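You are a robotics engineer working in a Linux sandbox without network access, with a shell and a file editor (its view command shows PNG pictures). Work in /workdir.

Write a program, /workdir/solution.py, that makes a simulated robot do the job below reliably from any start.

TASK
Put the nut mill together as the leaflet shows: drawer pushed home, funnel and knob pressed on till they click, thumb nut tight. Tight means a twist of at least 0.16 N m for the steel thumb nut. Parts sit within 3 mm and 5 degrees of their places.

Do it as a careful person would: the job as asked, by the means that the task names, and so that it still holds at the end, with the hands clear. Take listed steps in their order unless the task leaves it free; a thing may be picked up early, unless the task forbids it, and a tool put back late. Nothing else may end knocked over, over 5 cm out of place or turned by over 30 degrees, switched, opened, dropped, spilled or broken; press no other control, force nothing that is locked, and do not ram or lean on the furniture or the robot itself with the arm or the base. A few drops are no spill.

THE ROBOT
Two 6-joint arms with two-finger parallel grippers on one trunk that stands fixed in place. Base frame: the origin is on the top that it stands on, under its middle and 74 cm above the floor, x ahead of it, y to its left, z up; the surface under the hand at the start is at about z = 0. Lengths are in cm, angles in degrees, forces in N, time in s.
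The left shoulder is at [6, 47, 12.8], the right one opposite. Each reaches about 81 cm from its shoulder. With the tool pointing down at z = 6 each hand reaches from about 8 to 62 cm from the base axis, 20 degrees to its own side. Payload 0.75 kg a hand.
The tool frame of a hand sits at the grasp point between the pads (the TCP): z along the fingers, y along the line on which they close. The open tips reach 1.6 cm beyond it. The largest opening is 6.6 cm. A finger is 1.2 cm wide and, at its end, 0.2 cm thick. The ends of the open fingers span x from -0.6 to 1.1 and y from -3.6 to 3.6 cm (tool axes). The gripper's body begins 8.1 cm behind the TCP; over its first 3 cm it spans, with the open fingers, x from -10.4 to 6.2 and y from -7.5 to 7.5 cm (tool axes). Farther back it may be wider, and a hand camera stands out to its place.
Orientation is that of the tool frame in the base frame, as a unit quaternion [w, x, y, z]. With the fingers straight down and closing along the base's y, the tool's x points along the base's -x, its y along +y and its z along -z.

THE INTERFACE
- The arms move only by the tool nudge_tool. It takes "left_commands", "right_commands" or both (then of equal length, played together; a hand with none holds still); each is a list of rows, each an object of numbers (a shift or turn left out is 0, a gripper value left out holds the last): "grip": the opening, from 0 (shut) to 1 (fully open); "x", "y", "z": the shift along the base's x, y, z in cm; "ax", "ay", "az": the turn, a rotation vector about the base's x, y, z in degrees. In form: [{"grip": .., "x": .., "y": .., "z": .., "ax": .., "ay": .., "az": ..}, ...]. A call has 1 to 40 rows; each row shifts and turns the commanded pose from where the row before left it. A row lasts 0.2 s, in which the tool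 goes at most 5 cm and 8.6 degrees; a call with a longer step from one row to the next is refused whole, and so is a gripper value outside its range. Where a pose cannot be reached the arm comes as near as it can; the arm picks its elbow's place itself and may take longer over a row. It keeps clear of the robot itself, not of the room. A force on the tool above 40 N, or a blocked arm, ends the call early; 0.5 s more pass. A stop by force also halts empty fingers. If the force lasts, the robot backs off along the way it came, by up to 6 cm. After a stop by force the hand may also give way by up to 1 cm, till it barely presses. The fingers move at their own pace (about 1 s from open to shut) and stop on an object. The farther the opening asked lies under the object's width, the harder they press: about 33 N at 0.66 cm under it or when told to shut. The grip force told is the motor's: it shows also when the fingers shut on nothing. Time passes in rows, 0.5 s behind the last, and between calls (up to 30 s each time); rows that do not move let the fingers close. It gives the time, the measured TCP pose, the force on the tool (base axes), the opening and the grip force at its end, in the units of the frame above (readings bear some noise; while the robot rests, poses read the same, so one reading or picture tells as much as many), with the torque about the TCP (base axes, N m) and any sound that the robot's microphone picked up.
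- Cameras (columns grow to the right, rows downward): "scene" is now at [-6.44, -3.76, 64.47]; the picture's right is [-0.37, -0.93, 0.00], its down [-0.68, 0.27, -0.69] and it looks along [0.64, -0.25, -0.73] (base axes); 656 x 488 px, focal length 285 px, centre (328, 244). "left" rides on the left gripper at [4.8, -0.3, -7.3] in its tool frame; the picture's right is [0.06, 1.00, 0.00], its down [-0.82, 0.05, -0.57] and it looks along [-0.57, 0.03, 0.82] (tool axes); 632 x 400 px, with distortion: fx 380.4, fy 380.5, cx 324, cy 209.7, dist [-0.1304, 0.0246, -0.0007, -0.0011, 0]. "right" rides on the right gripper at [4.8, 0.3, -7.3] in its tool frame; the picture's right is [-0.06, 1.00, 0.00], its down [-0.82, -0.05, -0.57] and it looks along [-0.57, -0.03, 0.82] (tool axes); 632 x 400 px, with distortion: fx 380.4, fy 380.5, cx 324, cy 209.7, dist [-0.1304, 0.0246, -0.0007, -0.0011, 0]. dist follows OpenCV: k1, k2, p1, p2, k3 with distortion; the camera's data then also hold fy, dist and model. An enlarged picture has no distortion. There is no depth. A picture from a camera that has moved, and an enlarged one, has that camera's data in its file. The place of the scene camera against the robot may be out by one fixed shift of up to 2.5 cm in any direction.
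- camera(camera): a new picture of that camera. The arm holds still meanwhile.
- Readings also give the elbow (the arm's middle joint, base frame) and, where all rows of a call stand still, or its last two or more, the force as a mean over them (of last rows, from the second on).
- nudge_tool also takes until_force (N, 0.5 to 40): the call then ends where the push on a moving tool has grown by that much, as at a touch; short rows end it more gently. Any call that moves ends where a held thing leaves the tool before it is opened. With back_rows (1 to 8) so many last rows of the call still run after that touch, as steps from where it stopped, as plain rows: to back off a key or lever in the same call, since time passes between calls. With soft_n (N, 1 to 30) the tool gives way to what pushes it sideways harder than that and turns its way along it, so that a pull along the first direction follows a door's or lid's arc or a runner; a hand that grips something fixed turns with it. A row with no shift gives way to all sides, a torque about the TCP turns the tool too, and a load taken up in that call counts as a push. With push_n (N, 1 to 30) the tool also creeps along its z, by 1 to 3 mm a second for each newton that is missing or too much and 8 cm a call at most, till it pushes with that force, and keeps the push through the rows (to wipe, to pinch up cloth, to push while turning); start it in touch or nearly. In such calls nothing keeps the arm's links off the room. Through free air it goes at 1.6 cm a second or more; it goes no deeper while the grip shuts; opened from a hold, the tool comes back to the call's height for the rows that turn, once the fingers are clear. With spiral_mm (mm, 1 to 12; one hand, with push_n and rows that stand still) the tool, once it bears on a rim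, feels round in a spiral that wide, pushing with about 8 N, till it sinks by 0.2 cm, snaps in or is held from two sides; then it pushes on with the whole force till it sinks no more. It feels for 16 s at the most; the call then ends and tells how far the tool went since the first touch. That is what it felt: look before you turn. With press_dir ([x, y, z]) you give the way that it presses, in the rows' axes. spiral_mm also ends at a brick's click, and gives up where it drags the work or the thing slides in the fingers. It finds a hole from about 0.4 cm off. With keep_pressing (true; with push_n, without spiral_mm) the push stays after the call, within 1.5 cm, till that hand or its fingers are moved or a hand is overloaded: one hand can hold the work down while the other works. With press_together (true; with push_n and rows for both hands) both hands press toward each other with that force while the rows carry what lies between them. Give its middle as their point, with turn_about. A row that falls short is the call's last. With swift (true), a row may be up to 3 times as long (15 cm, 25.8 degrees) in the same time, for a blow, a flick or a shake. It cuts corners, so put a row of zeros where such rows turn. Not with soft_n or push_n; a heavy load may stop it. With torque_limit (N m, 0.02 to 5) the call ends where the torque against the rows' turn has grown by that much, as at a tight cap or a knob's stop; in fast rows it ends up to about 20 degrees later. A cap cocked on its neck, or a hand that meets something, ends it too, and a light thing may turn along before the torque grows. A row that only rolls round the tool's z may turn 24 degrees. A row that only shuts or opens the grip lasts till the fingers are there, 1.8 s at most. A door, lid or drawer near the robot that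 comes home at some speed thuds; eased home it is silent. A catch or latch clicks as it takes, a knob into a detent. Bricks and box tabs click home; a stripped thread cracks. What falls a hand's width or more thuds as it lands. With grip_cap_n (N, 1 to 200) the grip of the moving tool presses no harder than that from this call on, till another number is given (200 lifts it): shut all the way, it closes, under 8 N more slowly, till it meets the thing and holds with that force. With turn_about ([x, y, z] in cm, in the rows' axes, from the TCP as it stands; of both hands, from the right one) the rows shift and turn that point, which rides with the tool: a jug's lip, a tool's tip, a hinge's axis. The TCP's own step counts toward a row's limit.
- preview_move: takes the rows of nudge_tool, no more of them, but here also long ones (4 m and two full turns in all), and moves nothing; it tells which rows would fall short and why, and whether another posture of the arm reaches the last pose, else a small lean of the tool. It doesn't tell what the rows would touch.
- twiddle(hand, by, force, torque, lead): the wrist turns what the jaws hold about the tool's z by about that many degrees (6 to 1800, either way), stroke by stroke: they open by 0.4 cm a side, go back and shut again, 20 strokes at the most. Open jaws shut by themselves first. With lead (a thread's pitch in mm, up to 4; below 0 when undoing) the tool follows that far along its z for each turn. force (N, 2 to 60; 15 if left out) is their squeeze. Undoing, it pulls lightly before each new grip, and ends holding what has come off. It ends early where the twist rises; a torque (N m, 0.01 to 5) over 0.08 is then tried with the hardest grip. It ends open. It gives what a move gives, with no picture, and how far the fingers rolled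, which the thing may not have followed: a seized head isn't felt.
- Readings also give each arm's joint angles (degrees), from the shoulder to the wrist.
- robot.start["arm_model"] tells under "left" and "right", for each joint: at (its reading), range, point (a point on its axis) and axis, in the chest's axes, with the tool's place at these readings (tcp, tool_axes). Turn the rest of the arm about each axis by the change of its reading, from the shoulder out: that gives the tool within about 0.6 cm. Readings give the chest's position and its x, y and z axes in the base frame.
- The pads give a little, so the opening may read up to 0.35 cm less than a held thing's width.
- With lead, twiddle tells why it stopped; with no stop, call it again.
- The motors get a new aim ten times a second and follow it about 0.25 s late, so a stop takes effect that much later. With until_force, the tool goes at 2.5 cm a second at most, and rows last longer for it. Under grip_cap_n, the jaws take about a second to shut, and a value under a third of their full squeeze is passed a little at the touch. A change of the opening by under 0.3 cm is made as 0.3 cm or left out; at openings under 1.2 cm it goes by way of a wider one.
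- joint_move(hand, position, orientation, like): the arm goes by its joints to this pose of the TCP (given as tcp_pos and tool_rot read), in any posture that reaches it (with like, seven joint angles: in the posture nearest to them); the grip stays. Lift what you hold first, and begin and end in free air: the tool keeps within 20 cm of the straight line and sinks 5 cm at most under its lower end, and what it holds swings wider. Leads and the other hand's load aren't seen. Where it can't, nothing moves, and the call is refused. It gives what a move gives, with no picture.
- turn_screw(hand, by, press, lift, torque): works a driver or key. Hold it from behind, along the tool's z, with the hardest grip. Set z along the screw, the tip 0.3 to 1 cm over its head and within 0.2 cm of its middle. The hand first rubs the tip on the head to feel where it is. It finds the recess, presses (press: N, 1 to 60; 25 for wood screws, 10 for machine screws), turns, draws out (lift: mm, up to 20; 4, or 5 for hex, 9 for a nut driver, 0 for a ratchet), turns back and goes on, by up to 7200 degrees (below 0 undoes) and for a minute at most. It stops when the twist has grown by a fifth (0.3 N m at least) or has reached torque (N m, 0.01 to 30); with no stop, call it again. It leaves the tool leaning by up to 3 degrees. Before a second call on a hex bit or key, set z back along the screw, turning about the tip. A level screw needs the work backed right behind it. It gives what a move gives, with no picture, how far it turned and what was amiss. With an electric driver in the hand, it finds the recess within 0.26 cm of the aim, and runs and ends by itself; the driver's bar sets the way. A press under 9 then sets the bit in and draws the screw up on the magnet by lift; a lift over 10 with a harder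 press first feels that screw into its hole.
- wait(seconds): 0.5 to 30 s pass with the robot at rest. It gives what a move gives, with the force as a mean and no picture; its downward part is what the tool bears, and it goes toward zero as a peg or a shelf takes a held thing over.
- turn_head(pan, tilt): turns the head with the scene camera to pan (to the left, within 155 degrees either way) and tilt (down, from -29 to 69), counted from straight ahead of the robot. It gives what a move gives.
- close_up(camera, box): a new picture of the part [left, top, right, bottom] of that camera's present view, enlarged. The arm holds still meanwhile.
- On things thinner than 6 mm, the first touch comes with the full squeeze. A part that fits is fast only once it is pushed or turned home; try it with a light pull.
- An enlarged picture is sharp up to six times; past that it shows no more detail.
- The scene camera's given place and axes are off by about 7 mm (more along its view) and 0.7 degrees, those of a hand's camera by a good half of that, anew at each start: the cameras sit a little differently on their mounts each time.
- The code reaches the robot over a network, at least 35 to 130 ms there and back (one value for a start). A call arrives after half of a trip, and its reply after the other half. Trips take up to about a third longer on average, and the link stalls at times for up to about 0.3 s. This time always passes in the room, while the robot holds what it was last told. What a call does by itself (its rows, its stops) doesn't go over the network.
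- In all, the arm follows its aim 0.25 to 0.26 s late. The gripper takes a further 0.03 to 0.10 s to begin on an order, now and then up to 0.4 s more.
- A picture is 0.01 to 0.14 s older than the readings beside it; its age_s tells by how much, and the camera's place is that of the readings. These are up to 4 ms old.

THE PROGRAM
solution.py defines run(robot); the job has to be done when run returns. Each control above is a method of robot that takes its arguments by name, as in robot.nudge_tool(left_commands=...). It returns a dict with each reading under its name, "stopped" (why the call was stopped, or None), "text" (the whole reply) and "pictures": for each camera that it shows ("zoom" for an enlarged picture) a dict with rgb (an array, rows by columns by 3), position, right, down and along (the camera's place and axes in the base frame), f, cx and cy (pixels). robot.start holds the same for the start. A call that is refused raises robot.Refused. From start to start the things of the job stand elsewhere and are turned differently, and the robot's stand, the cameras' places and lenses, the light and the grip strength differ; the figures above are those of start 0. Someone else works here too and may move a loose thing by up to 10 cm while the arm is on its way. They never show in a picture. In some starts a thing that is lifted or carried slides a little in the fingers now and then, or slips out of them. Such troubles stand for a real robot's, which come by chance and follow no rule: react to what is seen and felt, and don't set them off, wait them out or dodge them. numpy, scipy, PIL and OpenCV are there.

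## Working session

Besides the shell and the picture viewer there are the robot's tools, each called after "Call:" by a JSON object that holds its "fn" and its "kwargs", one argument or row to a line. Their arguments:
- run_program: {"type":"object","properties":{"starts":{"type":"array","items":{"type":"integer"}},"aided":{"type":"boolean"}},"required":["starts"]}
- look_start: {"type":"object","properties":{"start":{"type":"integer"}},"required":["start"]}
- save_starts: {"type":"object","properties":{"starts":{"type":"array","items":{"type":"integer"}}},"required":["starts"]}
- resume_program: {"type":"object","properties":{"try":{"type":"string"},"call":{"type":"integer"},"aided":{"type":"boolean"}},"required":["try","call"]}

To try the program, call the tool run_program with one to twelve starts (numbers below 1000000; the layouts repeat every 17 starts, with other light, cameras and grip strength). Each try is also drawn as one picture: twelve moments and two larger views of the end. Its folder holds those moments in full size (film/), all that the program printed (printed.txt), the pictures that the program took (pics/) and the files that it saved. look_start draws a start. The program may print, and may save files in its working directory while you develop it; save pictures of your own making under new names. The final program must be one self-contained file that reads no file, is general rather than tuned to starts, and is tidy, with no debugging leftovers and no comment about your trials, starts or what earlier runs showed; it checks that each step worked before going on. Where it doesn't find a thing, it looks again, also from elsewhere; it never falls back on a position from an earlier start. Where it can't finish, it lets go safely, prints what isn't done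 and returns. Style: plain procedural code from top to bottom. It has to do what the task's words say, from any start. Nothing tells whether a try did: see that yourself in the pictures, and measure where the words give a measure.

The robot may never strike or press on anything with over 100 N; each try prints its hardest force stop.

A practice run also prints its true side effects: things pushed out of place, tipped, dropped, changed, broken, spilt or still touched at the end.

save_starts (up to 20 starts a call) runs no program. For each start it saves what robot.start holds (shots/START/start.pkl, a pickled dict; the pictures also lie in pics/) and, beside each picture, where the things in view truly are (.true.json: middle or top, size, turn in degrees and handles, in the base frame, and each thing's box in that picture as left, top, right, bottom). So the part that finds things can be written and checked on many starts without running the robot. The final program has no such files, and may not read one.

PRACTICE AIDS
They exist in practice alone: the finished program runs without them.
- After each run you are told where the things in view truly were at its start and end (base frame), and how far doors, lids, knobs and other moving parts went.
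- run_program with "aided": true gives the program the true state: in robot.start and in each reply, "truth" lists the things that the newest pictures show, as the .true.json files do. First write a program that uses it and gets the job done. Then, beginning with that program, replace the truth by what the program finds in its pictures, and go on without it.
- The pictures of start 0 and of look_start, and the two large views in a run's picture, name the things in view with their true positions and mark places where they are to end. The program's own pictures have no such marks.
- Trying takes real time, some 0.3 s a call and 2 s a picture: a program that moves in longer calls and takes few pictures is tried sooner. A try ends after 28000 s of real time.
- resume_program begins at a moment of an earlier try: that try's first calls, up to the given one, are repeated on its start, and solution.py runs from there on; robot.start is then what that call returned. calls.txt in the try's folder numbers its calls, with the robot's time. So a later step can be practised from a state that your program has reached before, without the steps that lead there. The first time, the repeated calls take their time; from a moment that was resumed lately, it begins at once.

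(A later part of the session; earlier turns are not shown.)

Call:
{"fn": "run_program", "kwargs": {
  "starts": [236,237,238,239,240,241,242,243,244,245,246,247]
}}

```text
start 236: the program ran to its end; ended at 1150 s after 669 calls; force stops 0; side effects: none; picture: runs/064_start236/film.png
truly, at the start (base frame, cm): red mill body middle [29.7, -17.0, 9.2], turned -90.0 degrees; wooden mill drawer middle [25.1, 1.7, 2.3], turned -118.0 degrees; toothed ring middle [45.7, -5.2, 1.5], turned 92.0 degrees; brass bush middle [41.3, 19.7, 0.5], turned -163.0 degrees; grinding cone middle [38.0, 11.8, 4.3], turned 161.0 degrees; iron crank middle [28.7, -36.7, 1.1], turned 79.0 degrees; black washer middle [46.4, -14.5, 0.4], turned -157.0 degrees; cream feed funnel middle [43.8, -33.1, 3.2], turned 94.0 degrees; wooden crank knob middle [11.4, -27.7, 1.6], turned -52.0 degrees; steel thumb nut middle [37.1, -45.1, 0.8], turned 131.0 degrees; green hopper lid middle [29.5, 23.0, 1.6], turned 90.0 degrees; leaflet middle [62.1, -20.6, 13.3], turned -90.0 degrees; hopper middle [44.5, 33.0, 3.9], turned 90.0 degrees; green portion slide middle [29.5, 35.3, 1.6], turned 0.0 degrees
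truly, at the end (base frame, cm): red mill body middle [29.7, -17.0, 9.2], turned -90.0 degrees; wooden mill drawer middle [31.6, -16.9, 3.7], turned -90.0 degrees; toothed ring middle [33.6, -17.0, 9.0], turned 91.0 degrees; grinding cone middle [33.6, -17.0, 12.0], turned 90.0 degrees; iron crank middle [33.6, -21.1, 15.8], turned -90.0 degrees; black washer middle [33.6, -17.0, 16.8], turned -163.0 degrees; cream feed funnel middle [33.6, -17.0, 10.7], turned 139.0 degrees; wooden crank knob middle [33.7, -25.6, 16.9], turned -87.0 degrees; steel thumb nut middle [33.6, -17.0, 18.0], turned 178.0 degrees; long sleeve middle [46.0, 46.5, 5.6], turned 90.0 degrees; steel spout middle [38.7, 42.7, 2.0], turned 90.0 degrees; filler base middle [27.5, 55.5, 8.7], turned -90.0 degrees; green portion slide middle [29.5, 35.3, 1.6], turned 0.0 degrees; hopper middle [44.5, 33.0, 3.9], turned 90.0 degrees; long sleeve middle [46.0, 64.5, 5.6], turned 90.0 degrees; peg board middle [46.0, 55.5, 1.5], turned -90.0 degrees
The nut mill is assembled.

start 237: the program ran to its end; ended at 1116 s after 686 calls; force stops 0; side effects: none; picture: runs/064_start237/film.png
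truly, at the start (base frame, cm): red mill body middle [31.6, -17.6, 9.2], turned -87.0 degrees; wooden mill drawer middle [21.4, 6.3, 2.3], turned 69.0 degrees; toothed ring middle [33.9, 5.2, 1.5], turned -91.0 degrees; brass bush middle [41.6, 10.0, 0.5], turned 83.0 degrees; grinding cone middle [43.7, -3.6, 4.3], turned 22.0 degrees; iron crank middle [2.3, -28.6, 1.1], turned 113.0 degrees; black washer middle [21.0, -32.7, 0.4], turned 153.0 degrees; cream feed funnel middle [40.0, -39.7, 3.2], turned 159.0 degrees; wooden crank knob middle [24.7, -45.5, 1.6], turned 141.0 degrees; steel thumb nut middle [47.1, -17.6, 0.8], turned 4.0 degrees; long sleeve middle [46.0, 46.5, 5.6], turned 90.0 degrees; steel spout middle [38.7, 42.7, 2.0], turned 90.0 degrees; hopper middle [44.5, 33.0, 3.9], turned 90.0 degrees; peg board middle [46.0, 55.5, 1.5], turned -90.0 degrees; green portion slide middle [29.5, 35.3, 1.6], turned 0.0 degrees; long sleeve middle [46.0, 64.5, 5.6], turned 90.0 degrees
truly, at the end (base frame, cm): red mill body middle [31.6, -17.6, 9.2], turned -87.0 degrees; wooden mill drawer middle [33.6, -17.5, 3.7], turned -87.0 degrees; toothed ring middle [35.5, -17.4, 9.0], turned -86.0 degrees; brass bush middle [35.5, -17.4, 7.2], turned -10.0 degrees; grinding cone middle [35.5, -17.4, 12.0], turned 3.0 degrees; iron crank middle [35.8, -21.5, 15.8], turned -87.0 degrees; black washer middle [35.6, -17.4, 16.8], turned 171.0 degrees; cream feed funnel middle [35.5, -17.4, 10.7], turned -177.0 degrees; wooden crank knob middle [36.1, -26.0, 16.9], turned 173.0 degrees; steel thumb nut middle [35.5, -17.4, 18.0], turned 27.0 degrees; long sleeve middle [46.0, 46.5, 5.6], turned 90.0 degrees; steel spout middle [38.7, 42.7, 2.0], turned 90.0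 degrees; filler base middle [27.5, 55.5, 8.7], turned -90.0 degrees; green portion slide middle [29.5, 35.3, 1.6], turned 0.0 degrees; hopper middle [44.5, 33.0, 3.9], turned 90.0 degrees; long sleeve middle [46.0, 64.5, 5.6], turned 90.0 degrees
Trying again: the bush is not in the hand.
The nut mill is assembled.

start 238: the program ran to its end; ended at 1091 s after 681 calls; force stops 0; side effects: none; picture: runs/064_start238/film.png
truly, at the start (base frame, cm): red mill body middle [33.6, -17.5, 9.2], turned -94.0 degrees; wooden mill drawer middle [28.9, 3.2, 2.3], turned -100.0 degrees; toothed ring middle [47.5, 10.5, 1.5], turned -2.0 degrees; brass bush middle [32.3, 13.6, 0.5], turned -131.0 degrees; grinding cone middle [37.2, 14.9, 4.3], turned -84.0 degrees; iron crank middle [25.3, -36.6, 1.1], turned -56.0 degrees; black washer middle [43.5, -4.6, 0.4], turned -29.0 degrees; cream feed funnel middle [40.2, -34.2, 3.2], turned 100.0 degrees; wooden crank knob middle [39.2, -48.6, 1.6], turned 163.0 degrees; steel thumb nut middle [19.1, -26.2, 0.8], turned -89.0 degrees; green hopper lid middle [29.5, 23.0, 1.6], turned 90.0 degrees; leaflet middle [61.5, -15.8, 13.3], turned -89.0 degrees; hopper middle [44.5, 33.0, 3.9], turned 90.0 degrees; green portion slide middle [29.5, 35.3, 1.6], turned 0.0 degrees
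truly, at the end (base frame, cm): red mill body middle [33.6, -17.5, 9.2], turned -94.0 degrees; wooden mill drawer middle [35.6, -17.7, 3.7], turned -94.0 degrees; toothed ring middle [37.5, -17.8, 9.0], turned -94.0 degrees; grinding cone middle [37.5, -17.8, 12.0], turned 86.0 degrees; iron crank middle [37.2, -21.9, 15.8], turned -94.0 degrees; black washer middle [37.6, -17.8, 16.8], turned 5.0 degrees; cream feed funnel middle [37.5, -17.8, 10.7], turned 97.0 degrees; wooden crank knob middle [36.9, -26.4, 16.9], turned -152.0 degrees; steel thumb nut middle [37.5, -17.8, 18.0], turned -114.0 degrees; long sleeve middle [46.0, 46.5, 5.6], turned 90.0 degrees; steel spout middle [38.7, 42.7, 2.0], turned 90.0 degrees; filler base middle [27.5, 55.5, 8.7], turned -90.0 degrees; green portion slide middle [29.5, 35.3, 1.6], turned 0.0 degrees; hopper middle [44.5, 33.0, 3.9], turned 90.0 degrees; long sleeve middle [46.0, 64.5, 5.6], turned 90.0 degrees; peg board middle [46.0, 55.5, 1.5], turned -90.0 degrees
Trying again: the ring is not in the hand.
The nut mill is assembled.

start 239: the program ran to its end; ended at 1194 s after 682 calls; force stops 0; side effects: none; picture: runs/064_start239/film.png
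truly, at the start (base frame, cm): red mill body middle [32.1, -17.0, 9.2], turned -90.0 degrees; wooden mill drawer middle [18.5, 2.3, 2.3], turned -122.0 degrees; toothed ring middle [49.3, 12.0, 1.5], turned 171.0 degrees; brass bush middle [39.4, 0.1, 0.5], turned 114.0 degrees; grinding cone middle [14.8, -10.9, 4.3], turned 179.0 degrees; iron crank middle [46.9, -15.4, 1.1], turned 89.0 degrees; black washer middle [4.2, -32.4, 0.4], turned 139.0 degrees; cream feed funnel middle [36.5, -33.2, 3.2], turned 90.0 degrees; wooden crank knob middle [33.3, -48.2, 1.6], turned -88.0 degrees; steel thumb nut middle [11.8, -16.8, 0.8], turned 129.0 degrees; long sleeve middle [46.0, 46.5, 5.6], turned 90.0 degrees; steel spout middle [38.7, 42.7, 2.0], turned 90.0 degrees; hopper middle [44.5, 33.0, 3.9], turned 90.0 degrees; long sleeve middle [46.0, 64.5, 5.6], turned 90.0 degrees; peg board middle [46.0, 55.5, 1.5], turned -90.0 degrees; leaflet middle [61.8, 55.5, 13.3], turned -90.0 degrees
truly, at the end (base frame, cm): red mill body middle [32.1, -17.0, 9.2], turned -90.0 degrees; wooden mill drawer middle [34.1, -17.0, 3.7], turned -90.0 degrees; toothed ring middle [36.0, -17.0, 9.0], turned 90.0 degrees; brass bush middle [36.0, -16.9, 7.2], turned -11.0 degrees; grinding cone middle [36.0, -17.0, 12.0], turned 179.0 degrees; iron crank middle [36.0, -21.1, 15.8], turned -91.0 degrees; black washer middle [36.1, -17.0, 16.8], turned 114.0 degrees; cream feed funnel middle [36.0, -17.0, 10.7], turned 89.0 degrees; wooden crank knob middle [35.9, -25.6, 16.9], turned -61.0 degrees; steel thumb nut middle [36.0, -17.0, 18.0], turned 109.0 degrees; long sleeve middle [46.0, 46.5, 5.6], turned 90.0 degrees; steel spout middle [38.7, 42.7, 2.0], turned 90.0 degrees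; filler base middle [27.5, 55.5, 8.7], turned -90.0 degrees; green portion slide middle [29.5, 35.3, 1.6], turned 0.0 degrees; hopper middle [44.5, 33.0, 3.9], turned 90.0 degrees; long sleeve middle [46.0, 64.5, 5.6], turned 90.0 degrees
The nut mill is assembled.

start 240: the program ran to its end; ended at 1104 s after 663 calls; force stops 0; side effects: none; picture: runs/064_start240/film.png
truly, at the start (base frame, cm): red mill body middle [32.1, -16.2, 9.2], turned -92.0 degrees; wooden mill drawer middle [15.1, 4.4, 2.3], turned 177.0 degrees; toothed ring middle [38.3, 11.2, 1.5], turned 21.0 degrees; brass bush middle [46.4, -11.0, 0.5], turned 135.0 degrees; grinding cone middle [46.0, 16.8, 4.3], turned 15.0 degrees; iron crank middle [21.3, -34.1, 1.1], turned 97.0 degrees; black washer middle [35.8, -0.2, 0.4], turned -89.0 degrees; cream feed funnel middle [42.8, -37.6, 3.2], turned -164.0 degrees; wooden crank knob middle [11.5, -15.2, 1.6], turned 119.0 degrees; steel thumb nut middle [33.7, -49.4, 0.8], turned -30.0 degrees; green hopper lid middle [29.5, 23.0, 1.6], turned 90.0 degrees; leaflet middle [61.4, -20.8, 13.3], turned -90.0 degrees; hopper middle [44.5, 33.0, 3.9], turned 90.0 degrees; green portion slide middle [29.5, 35.3, 1.6], turned 0.0 degrees; steel spout middle [38.7, 42.7, 2.0], turned 90.0 degrees; long sleeve middle [46.0, 46.5, 5.6], turned 90.0 degrees
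truly, at the end (base frame, cm): red mill body middle [32.1, -16.2, 9.2], turned -92.0 degrees; wooden mill drawer middle [34.1, -16.3, 3.7], turned -92.0 degrees; toothed ring middle [36.1, -16.3, 9.0], turned -93.0 degrees; brass bush middle [36.1, -16.3, 7.2], turned 159.0 degrees; grinding cone middle [36.0, -16.3, 12.0], turned -93.0 degrees; iron crank middle [35.8, -20.5, 15.8], turned -93.0 degrees; black washer middle [36.1, -16.4, 16.8], turned -96.0 degrees; cream feed funnel middle [36.0, -16.3, 10.7], turned -156.0 degrees; wooden crank knob middle [35.6, -25.0, 16.9], turned 48.0 degrees; steel thumb nut middle [36.0, -16.3, 18.0], turned 28.0 degrees; long sleeve middle [46.0, 46.5, 5.6], turned 90.0 degrees; steel spout middle [38.7, 42.7, 2.0], turned 90.0 degrees; filler base middle [27.5, 55.5, 8.7], turned -90.0 degrees; green portion slide middle [29.5, 35.3, 1.6], turned 0.0 degrees; hopper middle [44.5, 33.0, 3.9], turned 90.0 degrees; peg board middle [46.0, 55.5, 1.5], turned -90.0 degrees
Trying again: the ring is not where it was.
The nut mill is assembled.

start 241: the program ran to its end; ended at 1245 s after 771 calls; force stops 0; side effects: none; picture: runs/064_start241/film.png
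truly, at the start (base frame, cm): red mill body middle [31.7, -15.1, 9.2], turned -78.0 degrees; wooden mill drawer middle [21.6, 5.3, 2.3], turned 49.0 degrees; toothed ring middle [36.8, 1.3, 1.5], turned -167.0 degrees; brass bush middle [40.7, 8.7, 0.5], turned -11.0 degrees; grinding cone middle [35.5, 11.0, 4.3], turned 12.0 degrees; iron crank middle [22.4, -32.4, 1.1], turned 95.0 degrees; black washer middle [14.4, -35.4, 0.4], turned -5.0 degrees; cream feed funnel middle [37.5, -37.4, 3.2], turned -7.0 degrees; wooden crank knob middle [24.2, -41.9, 1.6], turned 138.0 degrees; steel thumb nut middle [12.5, -22.4, 0.8], turned -167.0 degrees; long sleeve middle [46.0, 46.5, 5.6], turned 90.0 degrees; steel spout middle [38.7, 42.7, 2.0], turned 90.0 degrees; hopper middle [44.5, 33.0, 3.9], turned 90.0 degrees; long sleeve middle [46.0, 64.5, 5.6], turned 90.0 degrees; peg board middle [46.0, 55.5, 1.5], turned -90.0 degrees; leaflet middle [61.8, 55.5, 13.3], turned -90.0 degrees
truly, at the end (base frame, cm): red mill body middle [31.7, -15.1, 9.2], turned -78.0 degrees; wooden mill drawer middle [33.6, -14.6, 3.7], turned -78.0 degrees; toothed ring middle [35.5, -14.2, 9.0], turned 102.0 degrees; brass bush middle [35.5, -14.2, 7.2], turned 27.0 degrees; grinding cone middle [35.6, -14.2, 12.0], turned -78.0 degrees; iron crank middle [36.5, -18.2, 15.8], turned -78.0 degrees; black washer middle [35.6, -14.2, 16.8], turned 3.0 degrees; cream feed funnel middle [35.6, -14.2, 10.7], turned 0.0 degrees; wooden crank knob middle [37.4, -22.7, 16.9], turned 160.0 degrees; steel thumb nut middle [35.6, -14.2, 18.0], turned 164.0 degrees; long sleeve middle [46.0, 46.5, 5.6], turned 90.0 degrees; steel spout middle [38.7, 42.7, 2.0], turned 90.0 degrees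; filler base middle [27.5, 55.5, 8.7], turned -90.0 degrees; green portion slide middle [29.5, 35.3, 1.6], turned 0.0 degrees; hopper middle [44.5, 33.0, 3.9], turned 90.0 degrees; peg board middle [46.0, 55.5, 1.5], turned -90.0 degrees
Trying again: the ring is not in the hand.
Trying again: the right arm was stopped: stopped in row 6 (right hand): the held thing left the tool; the commanded pose is now the measured one.
The nut mill is assembled.

start 242: the program ran to its end; ended at 2815 s after 802 calls; force stops 0; side effects: none; picture: runs/064_start242/film.png
truly, at the start (base frame, cm): red mill body middle [33.5, -15.9, 9.2], turned -88.0 degrees; wooden mill drawer middle [29.6, -0.5, 2.3], turned -90.0 degrees; toothed ring middle [44.5, -0.1, 1.5], turned 130.0 degrees; brass bush middle [33.0, 8.3, 0.5], turned -160.0 degrees; grinding cone middle [43.5, 13.2, 4.3], turned -122.0 degrees; iron crank middle [37.4, -48.8, 1.1], turned 1.0 degrees; black washer middle [46.2, -29.2, 0.4], turned 152.0 degrees; cream feed funnel middle [34.6, -37.3, 3.2], turned 106.0 degrees; wooden crank knob middle [13.3, -32.3, 1.6], turned -89.0 degrees; steel thumb nut middle [18.2, -27.5, 0.8], turned 20.0 degrees; green hopper lid middle [29.5, 23.0, 1.6], turned 90.0 degrees; leaflet middle [61.2, -19.4, 13.3], turned -90.0 degrees; hopper middle [44.5, 33.0, 3.9], turned 90.0 degrees; green portion slide middle [29.5, 35.3, 1.6], turned 0.0 degrees
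truly, at the end (base frame, cm): red mill body middle [33.5, -15.9, 9.2], turned -88.0 degrees; wooden mill drawer middle [35.4, -15.9, 3.7], turned -88.0 degrees; toothed ring middle [37.4, -15.8, 9.0], turned 92.0 degrees; brass bush middle [37.3, -15.9, 7.2], turned 114.0 degrees; grinding cone middle [37.3, -15.8, 12.0], turned -174.0 degrees; iron crank middle [35.3, -53.2, 0.8], turned -5.0 degrees; black washer middle [46.2, -29.2, 0.4], turned 152.0 degrees; cream feed funnel middle [37.4, -15.8, 10.7], turned 122.0 degrees; wooden crank knob middle [13.3, -32.3, 1.6], turned -89.0 degrees; steel thumb nut middle [18.2, -27.5, 0.8], turned 20.0 degrees; long sleeve middle [46.0, 46.5, 5.6], turned 90.0 degrees; steel spout middle [38.7, 42.7, 2.0], turned 90.0 degrees; filler base middle [27.5, 55.5, 8.7], turned -90.0 degrees; green portion slide middle [29.5, 35.3, 1.6], turned 0.0 degrees; hopper middle [44.5, 33.0, 3.9], turned 90.0 degrees; long sleeve middle [46.0, 64.5, 5.6], turned 90.0 degrees
Trying again: the right arm was stopped: stopped in row 6 (right hand): the held thing left the tool; the commanded pose is now the measured one.
Trying again: the crank is out of reach.
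Trying again: the crank is out of reach.
Trying again: the crank cannot be found.
Trying again: the crank is out of reach.
Trying again: the crank is out of reach.
Trying again: the crank cannot be found.
Trying again: the crank is out of reach.
Trying again: the crank is out of reach.
Trying again: the crank is not where it was.
Not done: the crank could not be put in its place; not fitted: crank, washer, nut, knob.

start 243: the program ran to its end; ended at 1250 s after 746 calls; force stops 0; side effects: none; picture: runs/064_start243/film.png
truly, at the start (base frame, cm): red mill body middle [30.8, -16.1, 9.2], turned -88.0 degrees; wooden mill drawer middle [35.7, 0.6, 2.3], turned -94.0 degrees; toothed ring middle [22.4, 12.1, 1.5], turned 11.0 degrees; brass bush middle [46.0, -0.1, 0.5], turned -173.0 degrees; grinding cone middle [35.4, 11.2, 4.3], turned 16.0 degrees; iron crank middle [34.4, -51.3, 1.1], turned 162.0 degrees; black washer middle [9.6, -25.9, 0.4], turned 43.0 degrees; cream feed funnel middle [38.9, -39.8, 3.2], turned 99.0 degrees; wooden crank knob middle [25.6, -35.6, 1.6], turned -14.0 degrees; steel thumb nut middle [24.9, -28.0, 0.8], turned 144.0 degrees; green hopper lid middle [29.5, 23.0, 1.6], turned 90.0 degrees; hopper middle [44.5, 33.0, 3.9], turned 90.0 degrees; leaflet middle [61.9, -17.7, 13.3], turned -90.0 degrees; green portion slide middle [29.5, 35.3, 1.6], turned 0.0 degrees
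truly, at the end (base frame, cm): red mill body middle [30.8, -16.1, 9.2], turned -88.0 degrees; wooden mill drawer middle [32.8, -16.1, 3.7], turned -88.0 degrees; toothed ring middle [34.7, -16.0, 9.0], turned 92.0 degrees; grinding cone middle [34.7, -16.0, 12.0], turned -179.0 degrees; iron crank middle [34.9, -20.1, 15.8], turned -89.0 degrees; black washer middle [34.8, -16.0, 16.8], turned 13.0 degrees; cream feed funnel middle [34.7, -16.0, 10.7], turned 118.0 degrees; wooden crank knob middle [34.9, -24.6, 16.9], turned -25.0 degrees; steel thumb nut middle [34.7, -16.0, 18.0], turned 110.0 degrees; long sleeve middle [46.0, 46.5, 5.6], turned 90.0 degrees; steel spout middle [38.7, 42.7, 2.0], turned 90.0 degrees; filler base middle [27.5, 55.5, 8.7], turned -90.0 degrees; green portion slide middle [29.5, 35.3, 1.6], turned 0.0 degrees; hopper middle [44.5, 33.0, 3.9], turned 90.0 degrees; long sleeve middle [46.0, 64.5, 5.6], turned 90.0 degrees; peg board middle [46.0, 55.5, 1.5], turned -90.0 degrees
Trying again: the right arm was stopped: stopped in row 8 (right hand): the held thing left the tool; the commanded pose is now the measured one.
The nut mill is assembled.

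start 244: the program ran to its end; ended at 1006 s after 632 calls; force stops 0; side effects: none; picture: runs/064_start244/film.png
truly, at the start (base frame, cm): red mill body middle [26.6, -17.6, 9.2], turned -94.0 degrees; wooden mill drawer middle [20.2, -0.1, 2.3], turned 87.0 degrees; toothed ring middle [37.7, -0.6, 1.5], turned -41.0 degrees; brass bush middle [43.2, -16.5, 0.5], turned -1.0 degrees; grinding cone middle [30.2, 10.0, 4.3], turned 104.0 degrees; iron crank middle [20.8, -39.1, 1.1], turned 161.0 degrees; black washer middle [12.5, -31.0, 0.4], turned -46.0 degrees; cream feed funnel middle [36.0, -38.5, 3.2], turned 71.0 degrees; wooden crank knob middle [6.7, -21.9, 1.6], turned 51.0 degrees; steel thumb nut middle [23.8, -32.1, 0.8], turned -74.0 degrees; long sleeve middle [41.0, 46.5, 5.6], turned 90.0 degrees; steel spout middle [33.7, 42.7, 2.0], turned 90.0 degrees; hopper middle [39.5, 33.0, 3.9], turned 90.0 degrees; peg board middle [41.0, 55.5, 1.5], turned -90.0 degrees; leaflet middle [56.9, 55.5, 13.3], turned -90.0 degrees; long sleeve middle [41.0, 64.5, 5.6], turned 90.0 degrees
truly, at the end (base frame, cm): red mill body middle [26.6, -17.6, 9.2], turned -94.0 degrees; wooden mill drawer middle [28.6, -17.8, 3.7], turned -94.0 degrees; toothed ring middle [30.6, -17.9, 9.0], turned -94.0 degrees; brass bush middle [30.5, -17.9, 7.2], turned -14.0 degrees; grinding cone middle [30.5, -17.9, 12.0], turned -93.0 degrees; iron crank middle [30.4, -22.0, 15.8], turned -92.0 degrees; black washer middle [30.6, -17.9, 16.8], turned -77.0 degrees; cream feed funnel middle [30.5, -17.9, 10.7], turned 83.0 degrees; wooden crank knob middle [30.2, -26.5, 16.9], turned -6.0 degrees; steel thumb nut middle [30.5, -17.9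, 18.0], turned -18.0 degrees; long sleeve middle [41.0, 46.5, 5.6], turned 90.0 degrees; steel spout middle [33.7, 42.7, 2.0], turned 90.0 degrees; hopper middle [39.5, 33.0, 3.9], turned 90.0 degrees; green portion slide middle [24.5, 35.3, 1.6], turned 0.0 degrees; filler base middle [22.5, 55.5, 8.7], turned -90.0 degrees; peg board middle [41.0, 55.5, 1.5], turned -90.0 degrees
The nut mill is assembled.

start 245: the program ran to its end; ended at 1052 s after 638 calls; force stops 0; side effects: none; picture: runs/064_start245/film.png
truly, at the start (base frame, cm): red mill body middle [28.8, -19.7, 9.2], turned -97.0 degrees; wooden mill drawer middle [16.5, 6.7, 2.3], turned -116.0 degrees; toothed ring middle [38.2, -5.1, 1.5], turned -91.0 degrees; brass bush middle [40.7, 1.4, 0.5], turned -5.0 degrees; grinding cone middle [42.6, 10.0, 4.3], turned 33.0 degrees; iron crank middle [30.5, -50.0, 1.1], turned -105.0 degrees; black washer middle [27.1, -35.0, 0.4], turned 88.0 degrees; cream feed funnel middle [42.7, -41.1, 3.2], turned -82.0 degrees; wooden crank knob middle [12.0, -31.4, 1.6], turned 161.0 degrees; steel thumb nut middle [16.0, -7.6, 0.8], turned -100.0 degrees; long sleeve middle [46.0, 46.5, 5.6], turned 90.0 degrees; steel spout middle [38.7, 42.7, 2.0], turned 90.0 degrees; hopper middle [44.5, 33.0, 3.9], turned 90.0 degrees; peg board middle [46.0, 55.5, 1.5], turned -90.0 degrees; green portion slide middle [29.5, 35.3, 1.6], turned 0.0 degrees; long sleeve middle [46.0, 64.5, 5.6], turned 90.0 degrees
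truly, at the end (base frame, cm): red mill body middle [28.8, -19.7, 9.2], turned -97.0 degrees; wooden mill drawer middle [30.7, -20.0, 3.7], turned -97.0 degrees; toothed ring middle [32.7, -20.2, 9.0], turned -97.0 degrees; brass bush middle [32.7, -20.1, 7.2], turned -28.0 degrees; grinding cone middle [32.7, -20.2, 12.0], turned -6.0 degrees; iron crank middle [32.2, -24.3, 15.8], turned -96.0 degrees; black washer middle [32.7, -20.2, 16.8], turned 134.0 degrees; cream feed funnel middle [32.7, -20.2, 10.7], turned -74.0 degrees; wooden crank knob middle [31.8, -28.8, 16.9], turned 84.0 degrees; steel thumb nut middle [32.7, -20.2, 18.0], turned -126.0 degrees; long sleeve middle [46.0, 46.5, 5.6], turned 90.0 degrees; steel spout middle [38.7, 42.7, 2.0], turned 90.0 degrees; filler base middle [27.5, 55.5, 8.7], turned -90.0 degrees; green portion slide middle [29.5, 35.3, 1.6], turned 0.0 degrees; hopper middle [44.5, 33.0, 3.9], turned 90.0 degrees; peg board middle [46.0, 55.5, 1.5], turned -90.0 degrees
The nut mill is assembled.

start 246: the program ran to its end; ended at 1153 s after 692 calls; force stops 0; side effects: none; picture: runs/064_start246/film.png
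truly, at the start (base frame, cm): red mill body middle [28.8, -13.3, 9.2], turned -87.0 degrees; wooden mill drawer middle [16.2, 4.5, 2.3], turned 95.0 degrees; toothed ring middle [32.1, 1.0, 1.5], turned 83.0 degrees; brass bush middle [16.4, 14.5, 0.5], turned 53.0 degrees; grinding cone middle [30.2, 9.4, 4.3], turned 39.0 degrees; iron crank middle [27.1, -28.8, 1.1], turned -90.0 degrees; black washer middle [25.2, -40.2, 0.4], turned 157.0 degrees; cream feed funnel middle [38.5, -35.8, 3.2], turned 111.0 degrees; wooden crank knob middle [9.7, -15.4, 1.6], turned 137.0 degrees; steel thumb nut middle [8.1, -31.3, 0.8], turned 116.0 degrees; green hopper lid middle [24.5, 23.0, 1.6], turned 90.0 degrees; leaflet middle [56.9, -17.0, 13.3], turned -90.0 degrees; hopper middle [39.5, 33.0, 3.9], turned 90.0 degrees; green portion slide middle [24.5, 35.3, 1.6], turned 0.0 degrees
truly, at the end (base frame, cm): red mill body middle [28.8, -13.3, 9.2], turned -87.0 degrees; wooden mill drawer middle [30.7, -13.1, 3.7], turned -87.0 degrees; toothed ring middle [32.7, -13.1, 9.0], turned 93.0 degrees; grinding cone middle [32.7, -13.1, 12.0], turned 2.0 degrees; iron crank middle [32.9, -17.3, 15.8], turned -88.0 degrees; black washer middle [32.7, -13.2, 16.8], turned -146.0 degrees; cream feed funnel middle [32.7, -13.2, 10.7], turned 111.0 degrees; wooden crank knob middle [33.0, -21.8, 16.9], turned 86.0 degrees; steel thumb nut middle [32.7, -13.2, 18.0], turned 28.0 degrees; long sleeve middle [41.0, 46.5, 5.6], turned 90.0 degrees; steel spout middle [33.7, 42.7, 2.0], turned 90.0 degrees; hopper middle [39.5, 33.0, 3.9], turned 90.0 degrees; green portion slide middle [24.5, 35.3, 1.6], turned 0.0 degrees; filler base middle [22.5, 55.5, 8.7], turned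 -90.0 degrees; peg board middle [41.0, 55.5, 1.5], turned -90.0 degrees; leaflet middle [56.9, 55.5, 13.3], turned -90.0 degrees
Trying again: the right arm was stopped: stopped in row 6 (right hand): the held thing left the tool; the commanded pose is now the measured one.
The nut mill is assembled.

start 247: the program ran to its end; ended at 1017 s after 636 calls; force stops 0; side effects: none; picture: runs/064_start247/film.png
truly, at the start (base frame, cm): red mill body middle [34.4, -21.2, 9.2], turned -99.0 degrees; wooden mill drawer middle [28.5, 0.4, 2.3], turned 46.0 degrees; toothed ring middle [44.7, -5.1, 1.5], turned -103.0 degrees; brass bush middle [15.6, -13.6, 0.5], turned -22.0 degrees; grinding cone middle [41.1, 10.5, 4.3], turned -83.0 degrees; iron crank middle [29.8, -37.3, 1.1], turned -9.0 degrees; black washer middle [19.6, -12.5, 0.4], turned -86.0 degrees; cream feed funnel middle [43.0, -39.7, 3.2], turned 92.0 degrees; wooden crank knob middle [18.1, -32.8, 1.6], turned -126.0 degrees; steel thumb nut middle [18.2, -26.6, 0.8], turned -147.0 degrees; long sleeve middle [46.0, 41.5, 5.6], turned 90.0 degrees; long sleeve middle [46.0, 59.5, 5.6], turned 90.0 degrees; steel spout middle [38.7, 37.7, 2.0], turned 90.0 degrees; peg board middle [46.0, 50.5, 1.5], turned -90.0 degrees; filler base middle [27.5, 50.5, 8.7], turned -90.0 degrees; leaflet middle [61.9, 50.5, 13.3], turned -90.0 degrees
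truly, at the end (base frame, cm): red mill body middle [34.4, -21.2, 9.2], turned -99.0 degrees; wooden mill drawer middle [36.4, -21.6, 3.7], turned -99.0 degrees; toothed ring middle [38.3, -21.8, 9.0], turned 81.0 degrees; grinding cone middle [38.3, -21.8, 12.0], turned 171.0 degrees; iron crank middle [37.7, -25.9, 15.8], turned -99.0 degrees; black washer middle [38.4, -21.8, 16.8], turned -121.0 degrees; cream feed funnel middle [38.3, -21.8, 10.7], turned 99.0 degrees; wooden crank knob middle [36.9, -30.3, 16.9], turned -140.0 degrees; steel thumb nut middle [38.3, -21.8, 18.0], turned -173.0 degrees; long sleeve middle [46.0, 41.5, 5.6], turned 90.0 degrees; filler base middle [27.5, 50.5, 8.7], turned -90.0 degrees; steel spout middle [38.7, 37.7, 2.0], turned 90.0 degrees; long sleeve middle [46.0, 59.5, 5.6], turned 90.0 degrees; green portion slide middle [29.5, 30.3, 1.6], turned 0.0 degrees; peg board middle [46.0, 50.5, 1.5], turned -90.0 degrees; hopper middle [44.5, 28.0, 3.9], turned 90.0 degrees
The nut mill is assembled.
```

View /workdir/runs/063_start235/film.png

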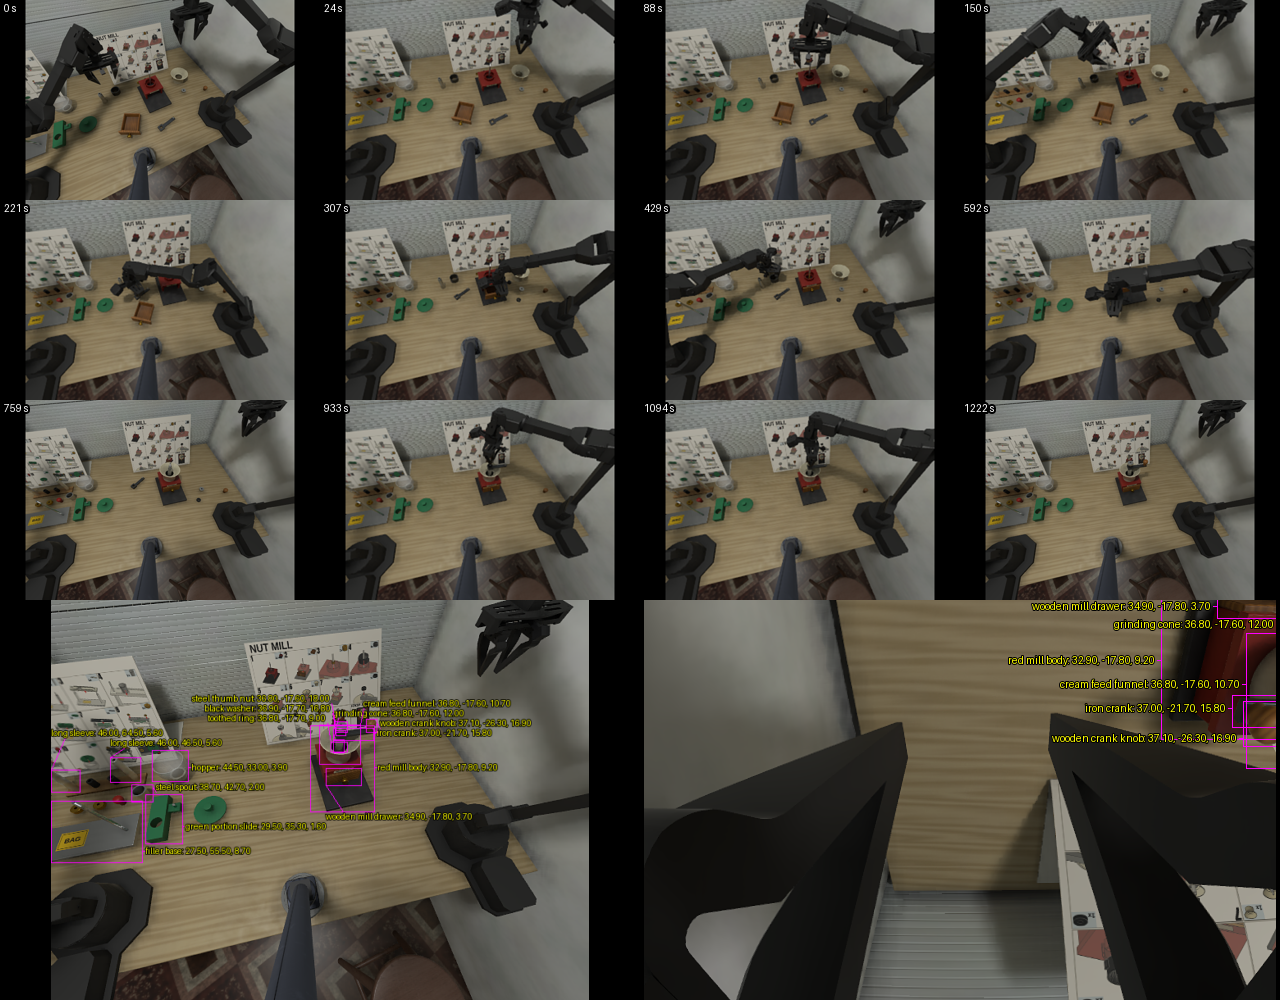

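View /workdir/runs/064_start242/film.png

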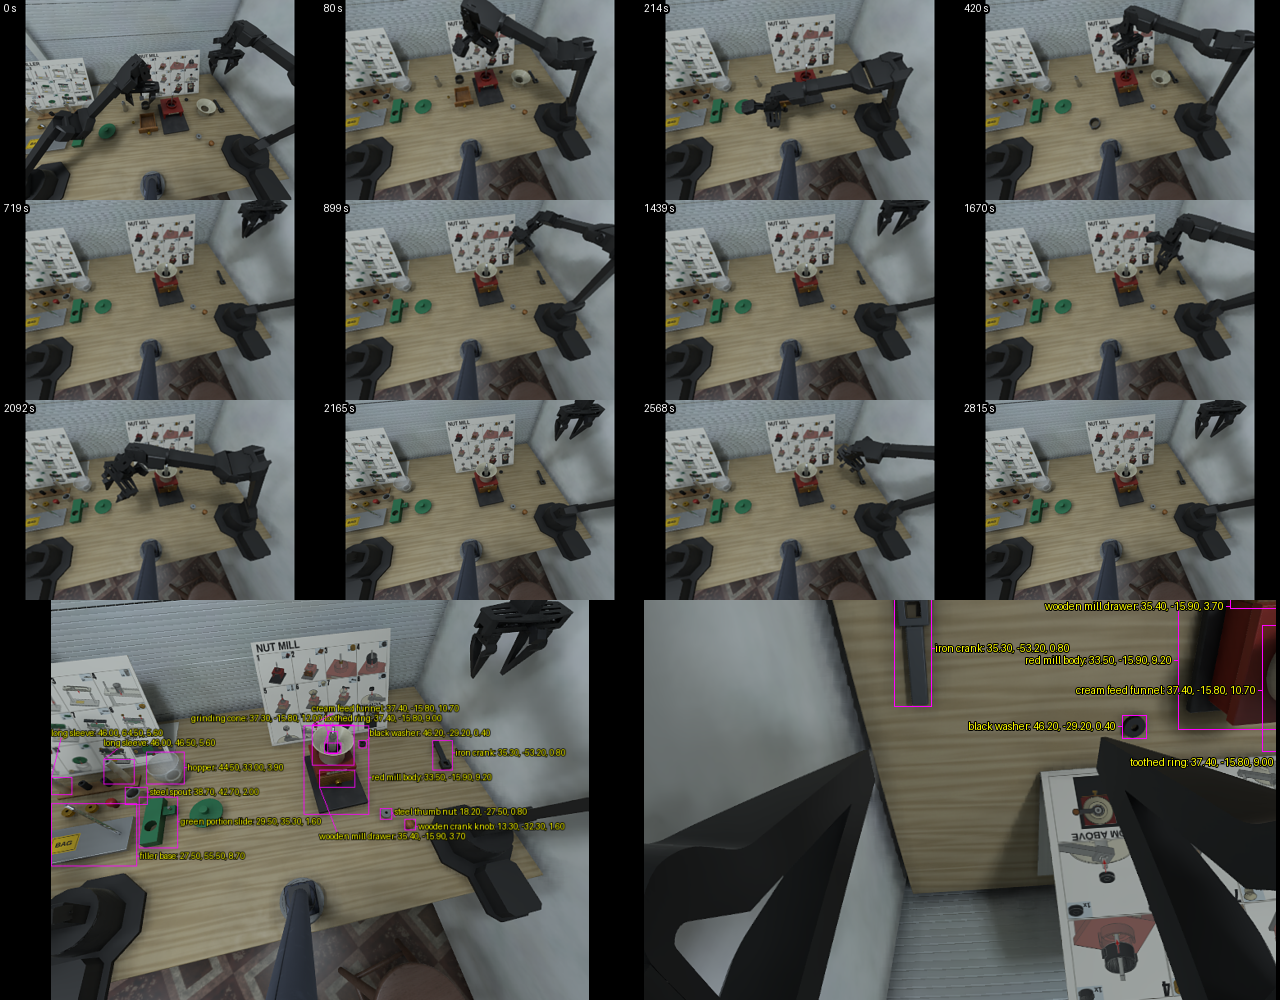

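```bash
cd /workdir; awk '{print $1,$2,$4}' runs/064_start242/calls.txt | awk 'NR>380 && NR<520 {printf "%s:%s:%s ", $1,$2,substr($3,1,3)}'; echo; sed -n 75,175p src/d_parts.py; cat dev/res.sh; sed -n 60,90p dev/debug.py
```

```text
381:648.9:nud 382:649.9:nud 383:650.9:nud 384:652.1:nud 385:653.1:nud 386:654.1:nud 387:655.1:nud 388:656.1:nud 389:658.0:nud 390:660.4:nud 391:665.2:nud 392:665.3:clo 393:669.8:nud 394:671.2:nud 395:673.4:nud 396:674.4:nud 397:675.4:nud 398:676.5:nud 399:677.5:nud 400:678.5:nud 401:679.5:nud 402:680.5:nud 403:681.5:nud 404:682.5:nud 405:683.5:nud 406:684.5:nud 407:685.5:nud 408:688.1:nud 409:692.4:nud 410:692.5:clo 411:696.2:nud 412:697.2:nud 413:697.3:clo 414:698.7:nud 415:700.1:nud 416:701.1:nud 417:702.4:nud 418:703.6:nud 419:704.8:nud 420:707.0:nud 421:708.0:nud 422:709.8:nud 423:714.4:nud 424:716.2:nud 425:719.0:nud 426:719.1:clo 427:719.5:clo 428:720.5:cam 429:720.7:clo 430:720.9:clo 431:721.1:clo 432:721.3:clo 433:721.5:clo 434:724.6:clo 435:733.7:nud 436:736.5:nud 437:736.6:clo 438:737.0:clo 439:738.1:cam 440:738.2:clo 441:738.4:clo 442:738.6:clo 443:738.8:clo 444:739.0:clo 445:742.2:clo 446:751.5:nud 447:754.3:nud 448:754.4:clo 449:754.7:clo 450:755.8:cam 451:755.9:clo 452:756.1:clo 453:756.3:clo 454:756.5:clo 455:756.7:clo 456:759.7:clo 457:765.6:clo 458:768.0:clo 459:798.1:clo 460:802.8:clo 461:807.0:clo 462:812.0:clo 463:848.0:nud 464:849.4:nud 465:849.5:cam 466:849.7:clo 467:858.3:clo 468:862.2:clo 469:892.3:clo 470:899.4:clo 471:904.1:clo 472:920.9:nud 473:922.5:nud 474:923.3:nud 475:923.4:cam 476:949.8:clo 477:956.4:clo 478:963.2:clo 479:973.1:nud 480:973.9:nud 481:974.0:cam 482:974.2:clo 483:1002.8:clo 484:1006.0:clo 485:1009.4:clo 486:1020.3:nud 487:1021.1:nud 488:1021.2:cam 489:1021.4:clo 490:1037.3:clo 491:1039.7:clo 492:1043.2:clo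 493:1051.1:nud 494:1051.9:nud 495:1052.0:cam 496:1074.9:clo 497:1084.7:clo 498:1095.6:clo 499:1104.9:nud 500:1105.7:nud 501:1105.9:cam 502:1106.1:clo 503:1109.7:clo 504:1139.8:clo 505:1146.0:clo 506:1150.6:clo 507:1164.2:nud 508:1165.6:nud 509:1166.5:nud 510:1166.6:cam 511:1166.8:clo 512:1170.1:clo 513:1184.9:clo 514:1189.2:clo 515:1192.5:clo 516:1200.0:nud 517:1200.8:nud 518:1200.9:cam 519:1201.1:clo 


def period(name, pose):
    """The turn about the vertical after which a part in this pose looks the same (0 if it is round)."""
    return PERIOD[name] if abs(pose[2, 2]) > 0.75 else 360


def underside(name, pose):
    return min(moved(pose @ solid.place, solid.rows[:, :3])[:, 2].min() for solid in SHAPES[name])


def on_floor(name, pose, floor=0.0):
    return shift(z=floor - underside(name, pose)) @ pose


def middle_of(name, pose):
    return moved(pose, POINTS[name].mean(0))


def resting(name, attitude):
    """The pose of a part that leans so on the table, with its middle over the origin."""
    cloud = moved(attitude, POINTS[name])
    return shift(*-(cloud.min(0) + cloud.max(0))[:2] / 2) @ on_floor(name, attitude)


def settled(name, pose):
    """The pose in which a part comes to rest on the table when it is let go like this."""
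    on_end = name == 'crank' and abs(pose[2, 0]) > 0.5
    leans = [lean(each) for each in TIPPED[name]] if is_tipped(pose) and not on_end else [0]
    fall = min(leans, key=lambda each: abs(each - lean(pose))) - lean(pose)
    cloud, axis = moved(pose, POINTS[name]), unit(np.cross((0, 0, 1), pose[:3, 2]))
    return on_floor(name, turn_about(cloud[cloud[:, 2].argmin()], *fall * axis) @ pose)


# ---------------------------------------------------------------- the gripper and its grasps

FULL_OPENING = 6.6
TIP = 1.45
PAD_MIDDLE = 0.28
PADS = shift(PAD_MIDDLE, 0, TIP - 0.5)
MARGINS = (0.6, 0.15, -0.3)


def finger_edges(width):
    """The straight outlines that the fingers show to their own camera."""
    lines = [((0.59, 0, 1.37), (-0.06, 0, 1.37), 12), ((-0.16, 0.005, 1.24), (-2.06, 0.537, -3.95), 60),
             ((0.9, 0.205, 1.27), (1.45, 1.484, -1.55), 50)]
    return [wire((np.linspace(a, b, count) + [0, width / 2, 0]) * [1, side, 1])
            for a, b, count in lines for side in (-1, 1)]


def finger_screens(width):
    """What the fingers hide from their own camera."""
    near, outer, far = (0.78, -0.03, 1.48), (0.98, 0.2, 1.48), (-0.3, -0.03, 1.48)
    notch, bump, root = (2.2, 0.42, -4.35), (2.8, 0.48, -4.95), (2.6, 0.5, -6.8)
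    heel, flank, beside = (-3.0, 0.7, -6.8), (2.1, 2.9, -4.35), (2.8, 5, -4.95)
    corners = [(near, far, heel), (near, heel, notch), (notch, heel, root), (notch, root, bump),
               (near, outer, flank), (near, flank, notch), (bump, beside, root), (beside, (2.6, 5, -6.8), root)]
    return [screen(*(np.add(each, [0, width / 2, 0]) * [1, side, 1])) for each in corners for side in (-1, 1)]


def hand_hulls(width, margin):
    """Tapered boxes that enclose the hand, its body with a margin: x0, x1, y0, y1, z at the back and at the front."""
    half = width / 2
    body = [[(-3.2, 3.2, -7.6, 7.6, -13), (-3.2, 3.2, -7.6, 7.6, -8.1)],
            [(-10.5, -3, -2, 2, -14.5), (-10.5, -3, -2, 2, -8.1)],
            [(2, 9.4, -2.6, 2.6, -15), (2, 7.2, -2.2, 2.2, -6.2)],
            [(-3.9, 3.9, -3.9, 3.9, -24), (-3.9, 3.9, -3.9, 3.9, -12)]]
    hulls = list(body + margin * np.array([-1, 1, -1, 1, 0]))
    for (back, front) in [((-1.8, 1.6, 0.45, 2.3, -3.2), (-0.25, 0.9, 0, 0.2, 1.55)),
                          ((-2.8, 3.0, 0.6, 4.1, -8.1), (-1.8, 2.6, 0.45, 2.4, -3.2))]:
        hulls.append([(x0, x1, half + y0, half + y1, z) for x0, x1, y0, y1, z in (back, front)])
        hulls.append([(x0, x1, -half - y1, -half - y0, z) for x0, x1, y0, y1, z in (back, front)])
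    return np.array(hulls, float)


def pinch(point, width, depth, yaw, tilt=0.0, roll=0.0, cant=0.0, spare=1.6, pad=PAD_MIDDLE, cost=0.0, approach=2.0):
    """A grasp: the tool's pose in the part's frame, with the tips `depth` past the point.

    The fingers come on canted against the faces that they take, and these square up as they close.
    """
    pose, closed = (turn(z=yaw) @ shift(*point) @ turn(x=angle) @ turn(y=180 + tilt) @ shift(-pad, 0, depth - TIP)
                    for angle in (roll + cant, roll))
    return SimpleNamespace(pose=pose, closed=closed, width=width, opening=min(width + spare, FULL_OPENING),
                           cost=cost + abs(tilt) / 15 + abs(cant) / 5, approach=approach + depth - 0.5)


def flipped(grasp):
    """The same hold with the hand turned half way round."""
    half_turn = shift(PAD_MIDDLE) @ turn(z=180) @ shift(-PAD_MIDDLE)
    return SimpleNamespace(**{**vars(grasp), 'pose': grasp.pose @ half_turn, 'closed': grasp.closed @ half_turn})


# Where the round parts are taken across: the height, their width there and how far the tips go past it.
WAISTS = {'bush': (0.6, 1.61, 0.35), 'ring': (2.5, 5.64, 0.35), 'cone': (6.0, 2.22, 0.8), 'washer': (0.55, 2.6, 0.33),
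          'nut': (1.0, 2.94, 0.7), 'knob': (2.13, 2.7, 0.6)}


def grasps(name, fitting):
    """The holds in which a part can be fitted, or the wider choice for just carrying it."""
    round_about = range(0, 360, 15)
#!/bin/bash
# usage: res.sh RUN/job_tag_N ...  -> appends the saved jobs to solution.py
echo "RESUME='$(for a in "$@"; do cat /workdir/runs/$a.txt; echo -n ' '; done)'" >> /workdir/solution.py
    j.overview=strip(job.overview)
    for h in ('left','right'):
        a=copy.copy(getattr(job,h)); a.job=j; a.lens=strip(a.lens); setattr(j,h,a)
    open('job_%s_%d.txt'%(tag,DBG.calls),'w').write(base64.b64encode(zlib.compress(pickle.dumps((j,DBG.truth,DBG.calls)))).decode())
def load_job(robot):
    import zlib,base64
    js=[pickle.loads(zlib.decompress(base64.b64decode(r))) for r in RESUME.split()]
    job,DBG.truth,DBG.calls=min(js,key=lambda j:abs(j[0].reply['time']-robot.start['time'])); job.robot=robot; job.dice=np.random.default_rng(0); return job
RESUME=None
```

```bash
cd /workdir; sed -n 175,260p src/d_parts.py; cat dev/jobs.py; ls runs/062_start123/job*
```

```text
    round_about = range(0, 360, 15)
    tilts = (0,) if fitting else (0, -15, 15, -30, 30, -45, 45)
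    if name == 'drawer':
        holds = [pinch((side, -0.08, 3.4), 1.3, 1.0, -90, tilt) for side in (-2.3, 2.3) for tilt in tilts]
        if not fitting:
            holds += [pinch((5, side, 3.4), 0.5, 1.0, 0, tilt, cost=1) for side in (-4.22, 4.22) for tilt in tilts]
            holds += [pinch((0, 9.85, 3.4), 0.5, 1.0, -90, tilt, cost=2) for tilt in tilts]
        return holds + [flipped(hold) for hold in holds]
    if name == 'funnel':
        holds = [pinch((0, 5.15, 5.62), 0.25, 0.9, yaw, tilt, roll=-34) for yaw in round_about for tilt in tilts]
        return holds + [flipped(hold) for hold in holds]
    if name == 'crank':
        holds = [pinch((0, 0, 0.8), 2.96, 0.55 - abs(tilt) / 150, 0, tilt) for tilt in tilts]
        if not fitting:
            holds += [pinch((along, 0, 0.65), 1.76, 0.4 - abs(tilt) / 150 - abs(cant) / 75, 0, tilt, cant=cant,
                            spare=1.1, cost=abs(along - 3.4) / 3)
                      for along in (3.4, 6.2) for tilt in tilts[:5] for cant in (0, -8, 8, -16, 16)]
        return holds + [flipped(hold) for hold in holds]
    height, width, depth = WAISTS[name]
    if name == 'cone':
        return [pinch((0, 0, height), width, depth, yaw, tilt, approach=4.0)
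                for yaw in round_about for tilt in {*tilts, -15, 15}]
    pad = 0.0 if fitting and name == 'nut' else PAD_MIDDLE
    return [pinch((0, 0, height), width, depth - abs(tilt) / 150, yaw, tilt, pad=pad)
            for yaw in round_about for tilt in tilts]


def carrying_grasps(name, pose):
    """The holds for moving a part; one that has tipped over is taken so that it can be swung up."""
    if not is_tipped(pose) or name == 'funnel':
        return grasps(name, False)
    if name in WAISTS:
        return tipped_round_grasps(name, pose)
    if is_upside_down(pose):
        holds = [pinch((0, 0, 0.7), 2.96, 0.2, 0, -145)]
        holds += [pinch((4, 0, 0.6), 1.76, 0.5, 0, tilt, spare=1.1) for tilt in (-165, 180, 165)]
    else:
        up = np.sign(pose[2, 1])
        edge, height, width, depth = (0, 0.6, 0.8, 0.1) if name == 'crank' else (4.2 * up, 2.16, 4.32, 0.8)
        holds = [pinch((along, edge, height), width, depth, 0, tilt, roll=-90 * up, cost=along - 3.4)
                 for along in (3.4, 4.8) for tilt in (0, -15, 15)]
    return holds + [flipped(hold) for hold in holds]


def tipped_round_grasps(name, pose):
    """The holds by a round part's sides, best aslant; one that lies along something is taken by its ends."""
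    (height, width, depth), length = WAISTS[name], POINTS[name][:, 2].max()
    if is_upside_down(pose):
        height, best = height - (1.0 if name == 'ring' else 0.4), lean(pose) - 40
    else:
        height, best = height * (0.8 if name in ('ring', 'cone') else 1.0), lean(pose) - 33
    holds = [pinch((0, 0, height), width, depth, yaw, tilt, cost=abs(abs(tilt) - best) / 8 - abs(tilt) / 15)
             for yaw in range(0, 360, 15) for tilt in range(-175, 180, 10)]
    holds = [hold for hold in holds if abs((pose @ hold.pose)[2, 1]) < 0.14]
    if length < FULL_OPENING:
        ends = [pinch((0, min(0, 1.2 - width / 2), length / 2), length, 0.35, yaw, roll=90, cost=6)
                for yaw in range(0, 360, 15)]
        holds += ends + [flipped(hold) for hold in ends]
    return [hold for hold in holds if (pose @ hold.pose)[2, 2] < -0.6]
exec(open('/workdir/dev/views.py').read())
import base64
def get_job(run,tag,k=0):
    f=sorted(glob.glob('/workdir/runs/%s/job_%s_*.txt'%(run,tag)),key=lambda s:int(s.split('_')[-1][:-4]))[k]
    job,truth,calls=pickle.loads(zlib.decompress(base64.b64decode(open(f).read()))); job.margin=.6; job.dice=np.random.default_rng(0); job.upset=False; job.specks=getattr(job,'specks',ROBOT_POINTS); job.mirages=getattr(job,'mirages',defaultdict(list)); return job
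def why(arm,pose,width,job):
    a=angles_for(arm,pose); h=hand_hulls(width,job.margin)
    if overreach(arm,a): return 'range %s el %.0f'%(np.round(a),links(arm,a)[0][1,3])
    out={}
    for n,p in [('mill',moved(job.mill,MILL_POINTS)),('clutter',job.clutter)]+[(n,moved(p,POINTS[n])) for n,p in job.place.items()]:
        c=clearance(arm,a,h,p,low=True)
        if c<1: out[n]=round(float(c),2)
    return out if len(out)<9 else 'wall/table'
def get_calls(run):
    f=open('/workdir/runs/%s/calls.pkl'%run,'rb'); C=[None]
    while 1:
        try: C.append(pickle.load(f))
        except EOFError: return C
def trace(job,run,a,b,hand='right'):
    arm=getattr(job,hand)
    for i,(c,k,r) in list(enumerate(get_calls(run)[1:],1))[a-1:b]:
        if c=='nudge_tool' and hand+'_commands' in k:
            job.reply=r; rows=k[hand+'_commands']; d=np.array([sum(x.get(n,0) for x in rows) for n in 'xyz'])
            print(i,len(rows),d,moved(tool(arm),(0,0,TIP)),np.array(r[hand+'_wrist_force']).round(),opening(arm),why(arm,tool(arm),opening(arm),job))
runs/062_start123/job_bush_183.txt
runs/062_start123/job_cone_288.txt
runs/062_start123/job_crank_463.txt
runs/062_start123/job_drawer_72.txt
runs/062_start123/job_drawer_99.txt
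runs/062_start123/job_funnel_407.txt
runs/062_start123/job_knob_659.txt
runs/062_start123/job_nut_551.txt
runs/062_start123/job_ring_249.txt
runs/062_start123/job_washer_496.txt
runs/062_start123/job_washer_522.txt
```

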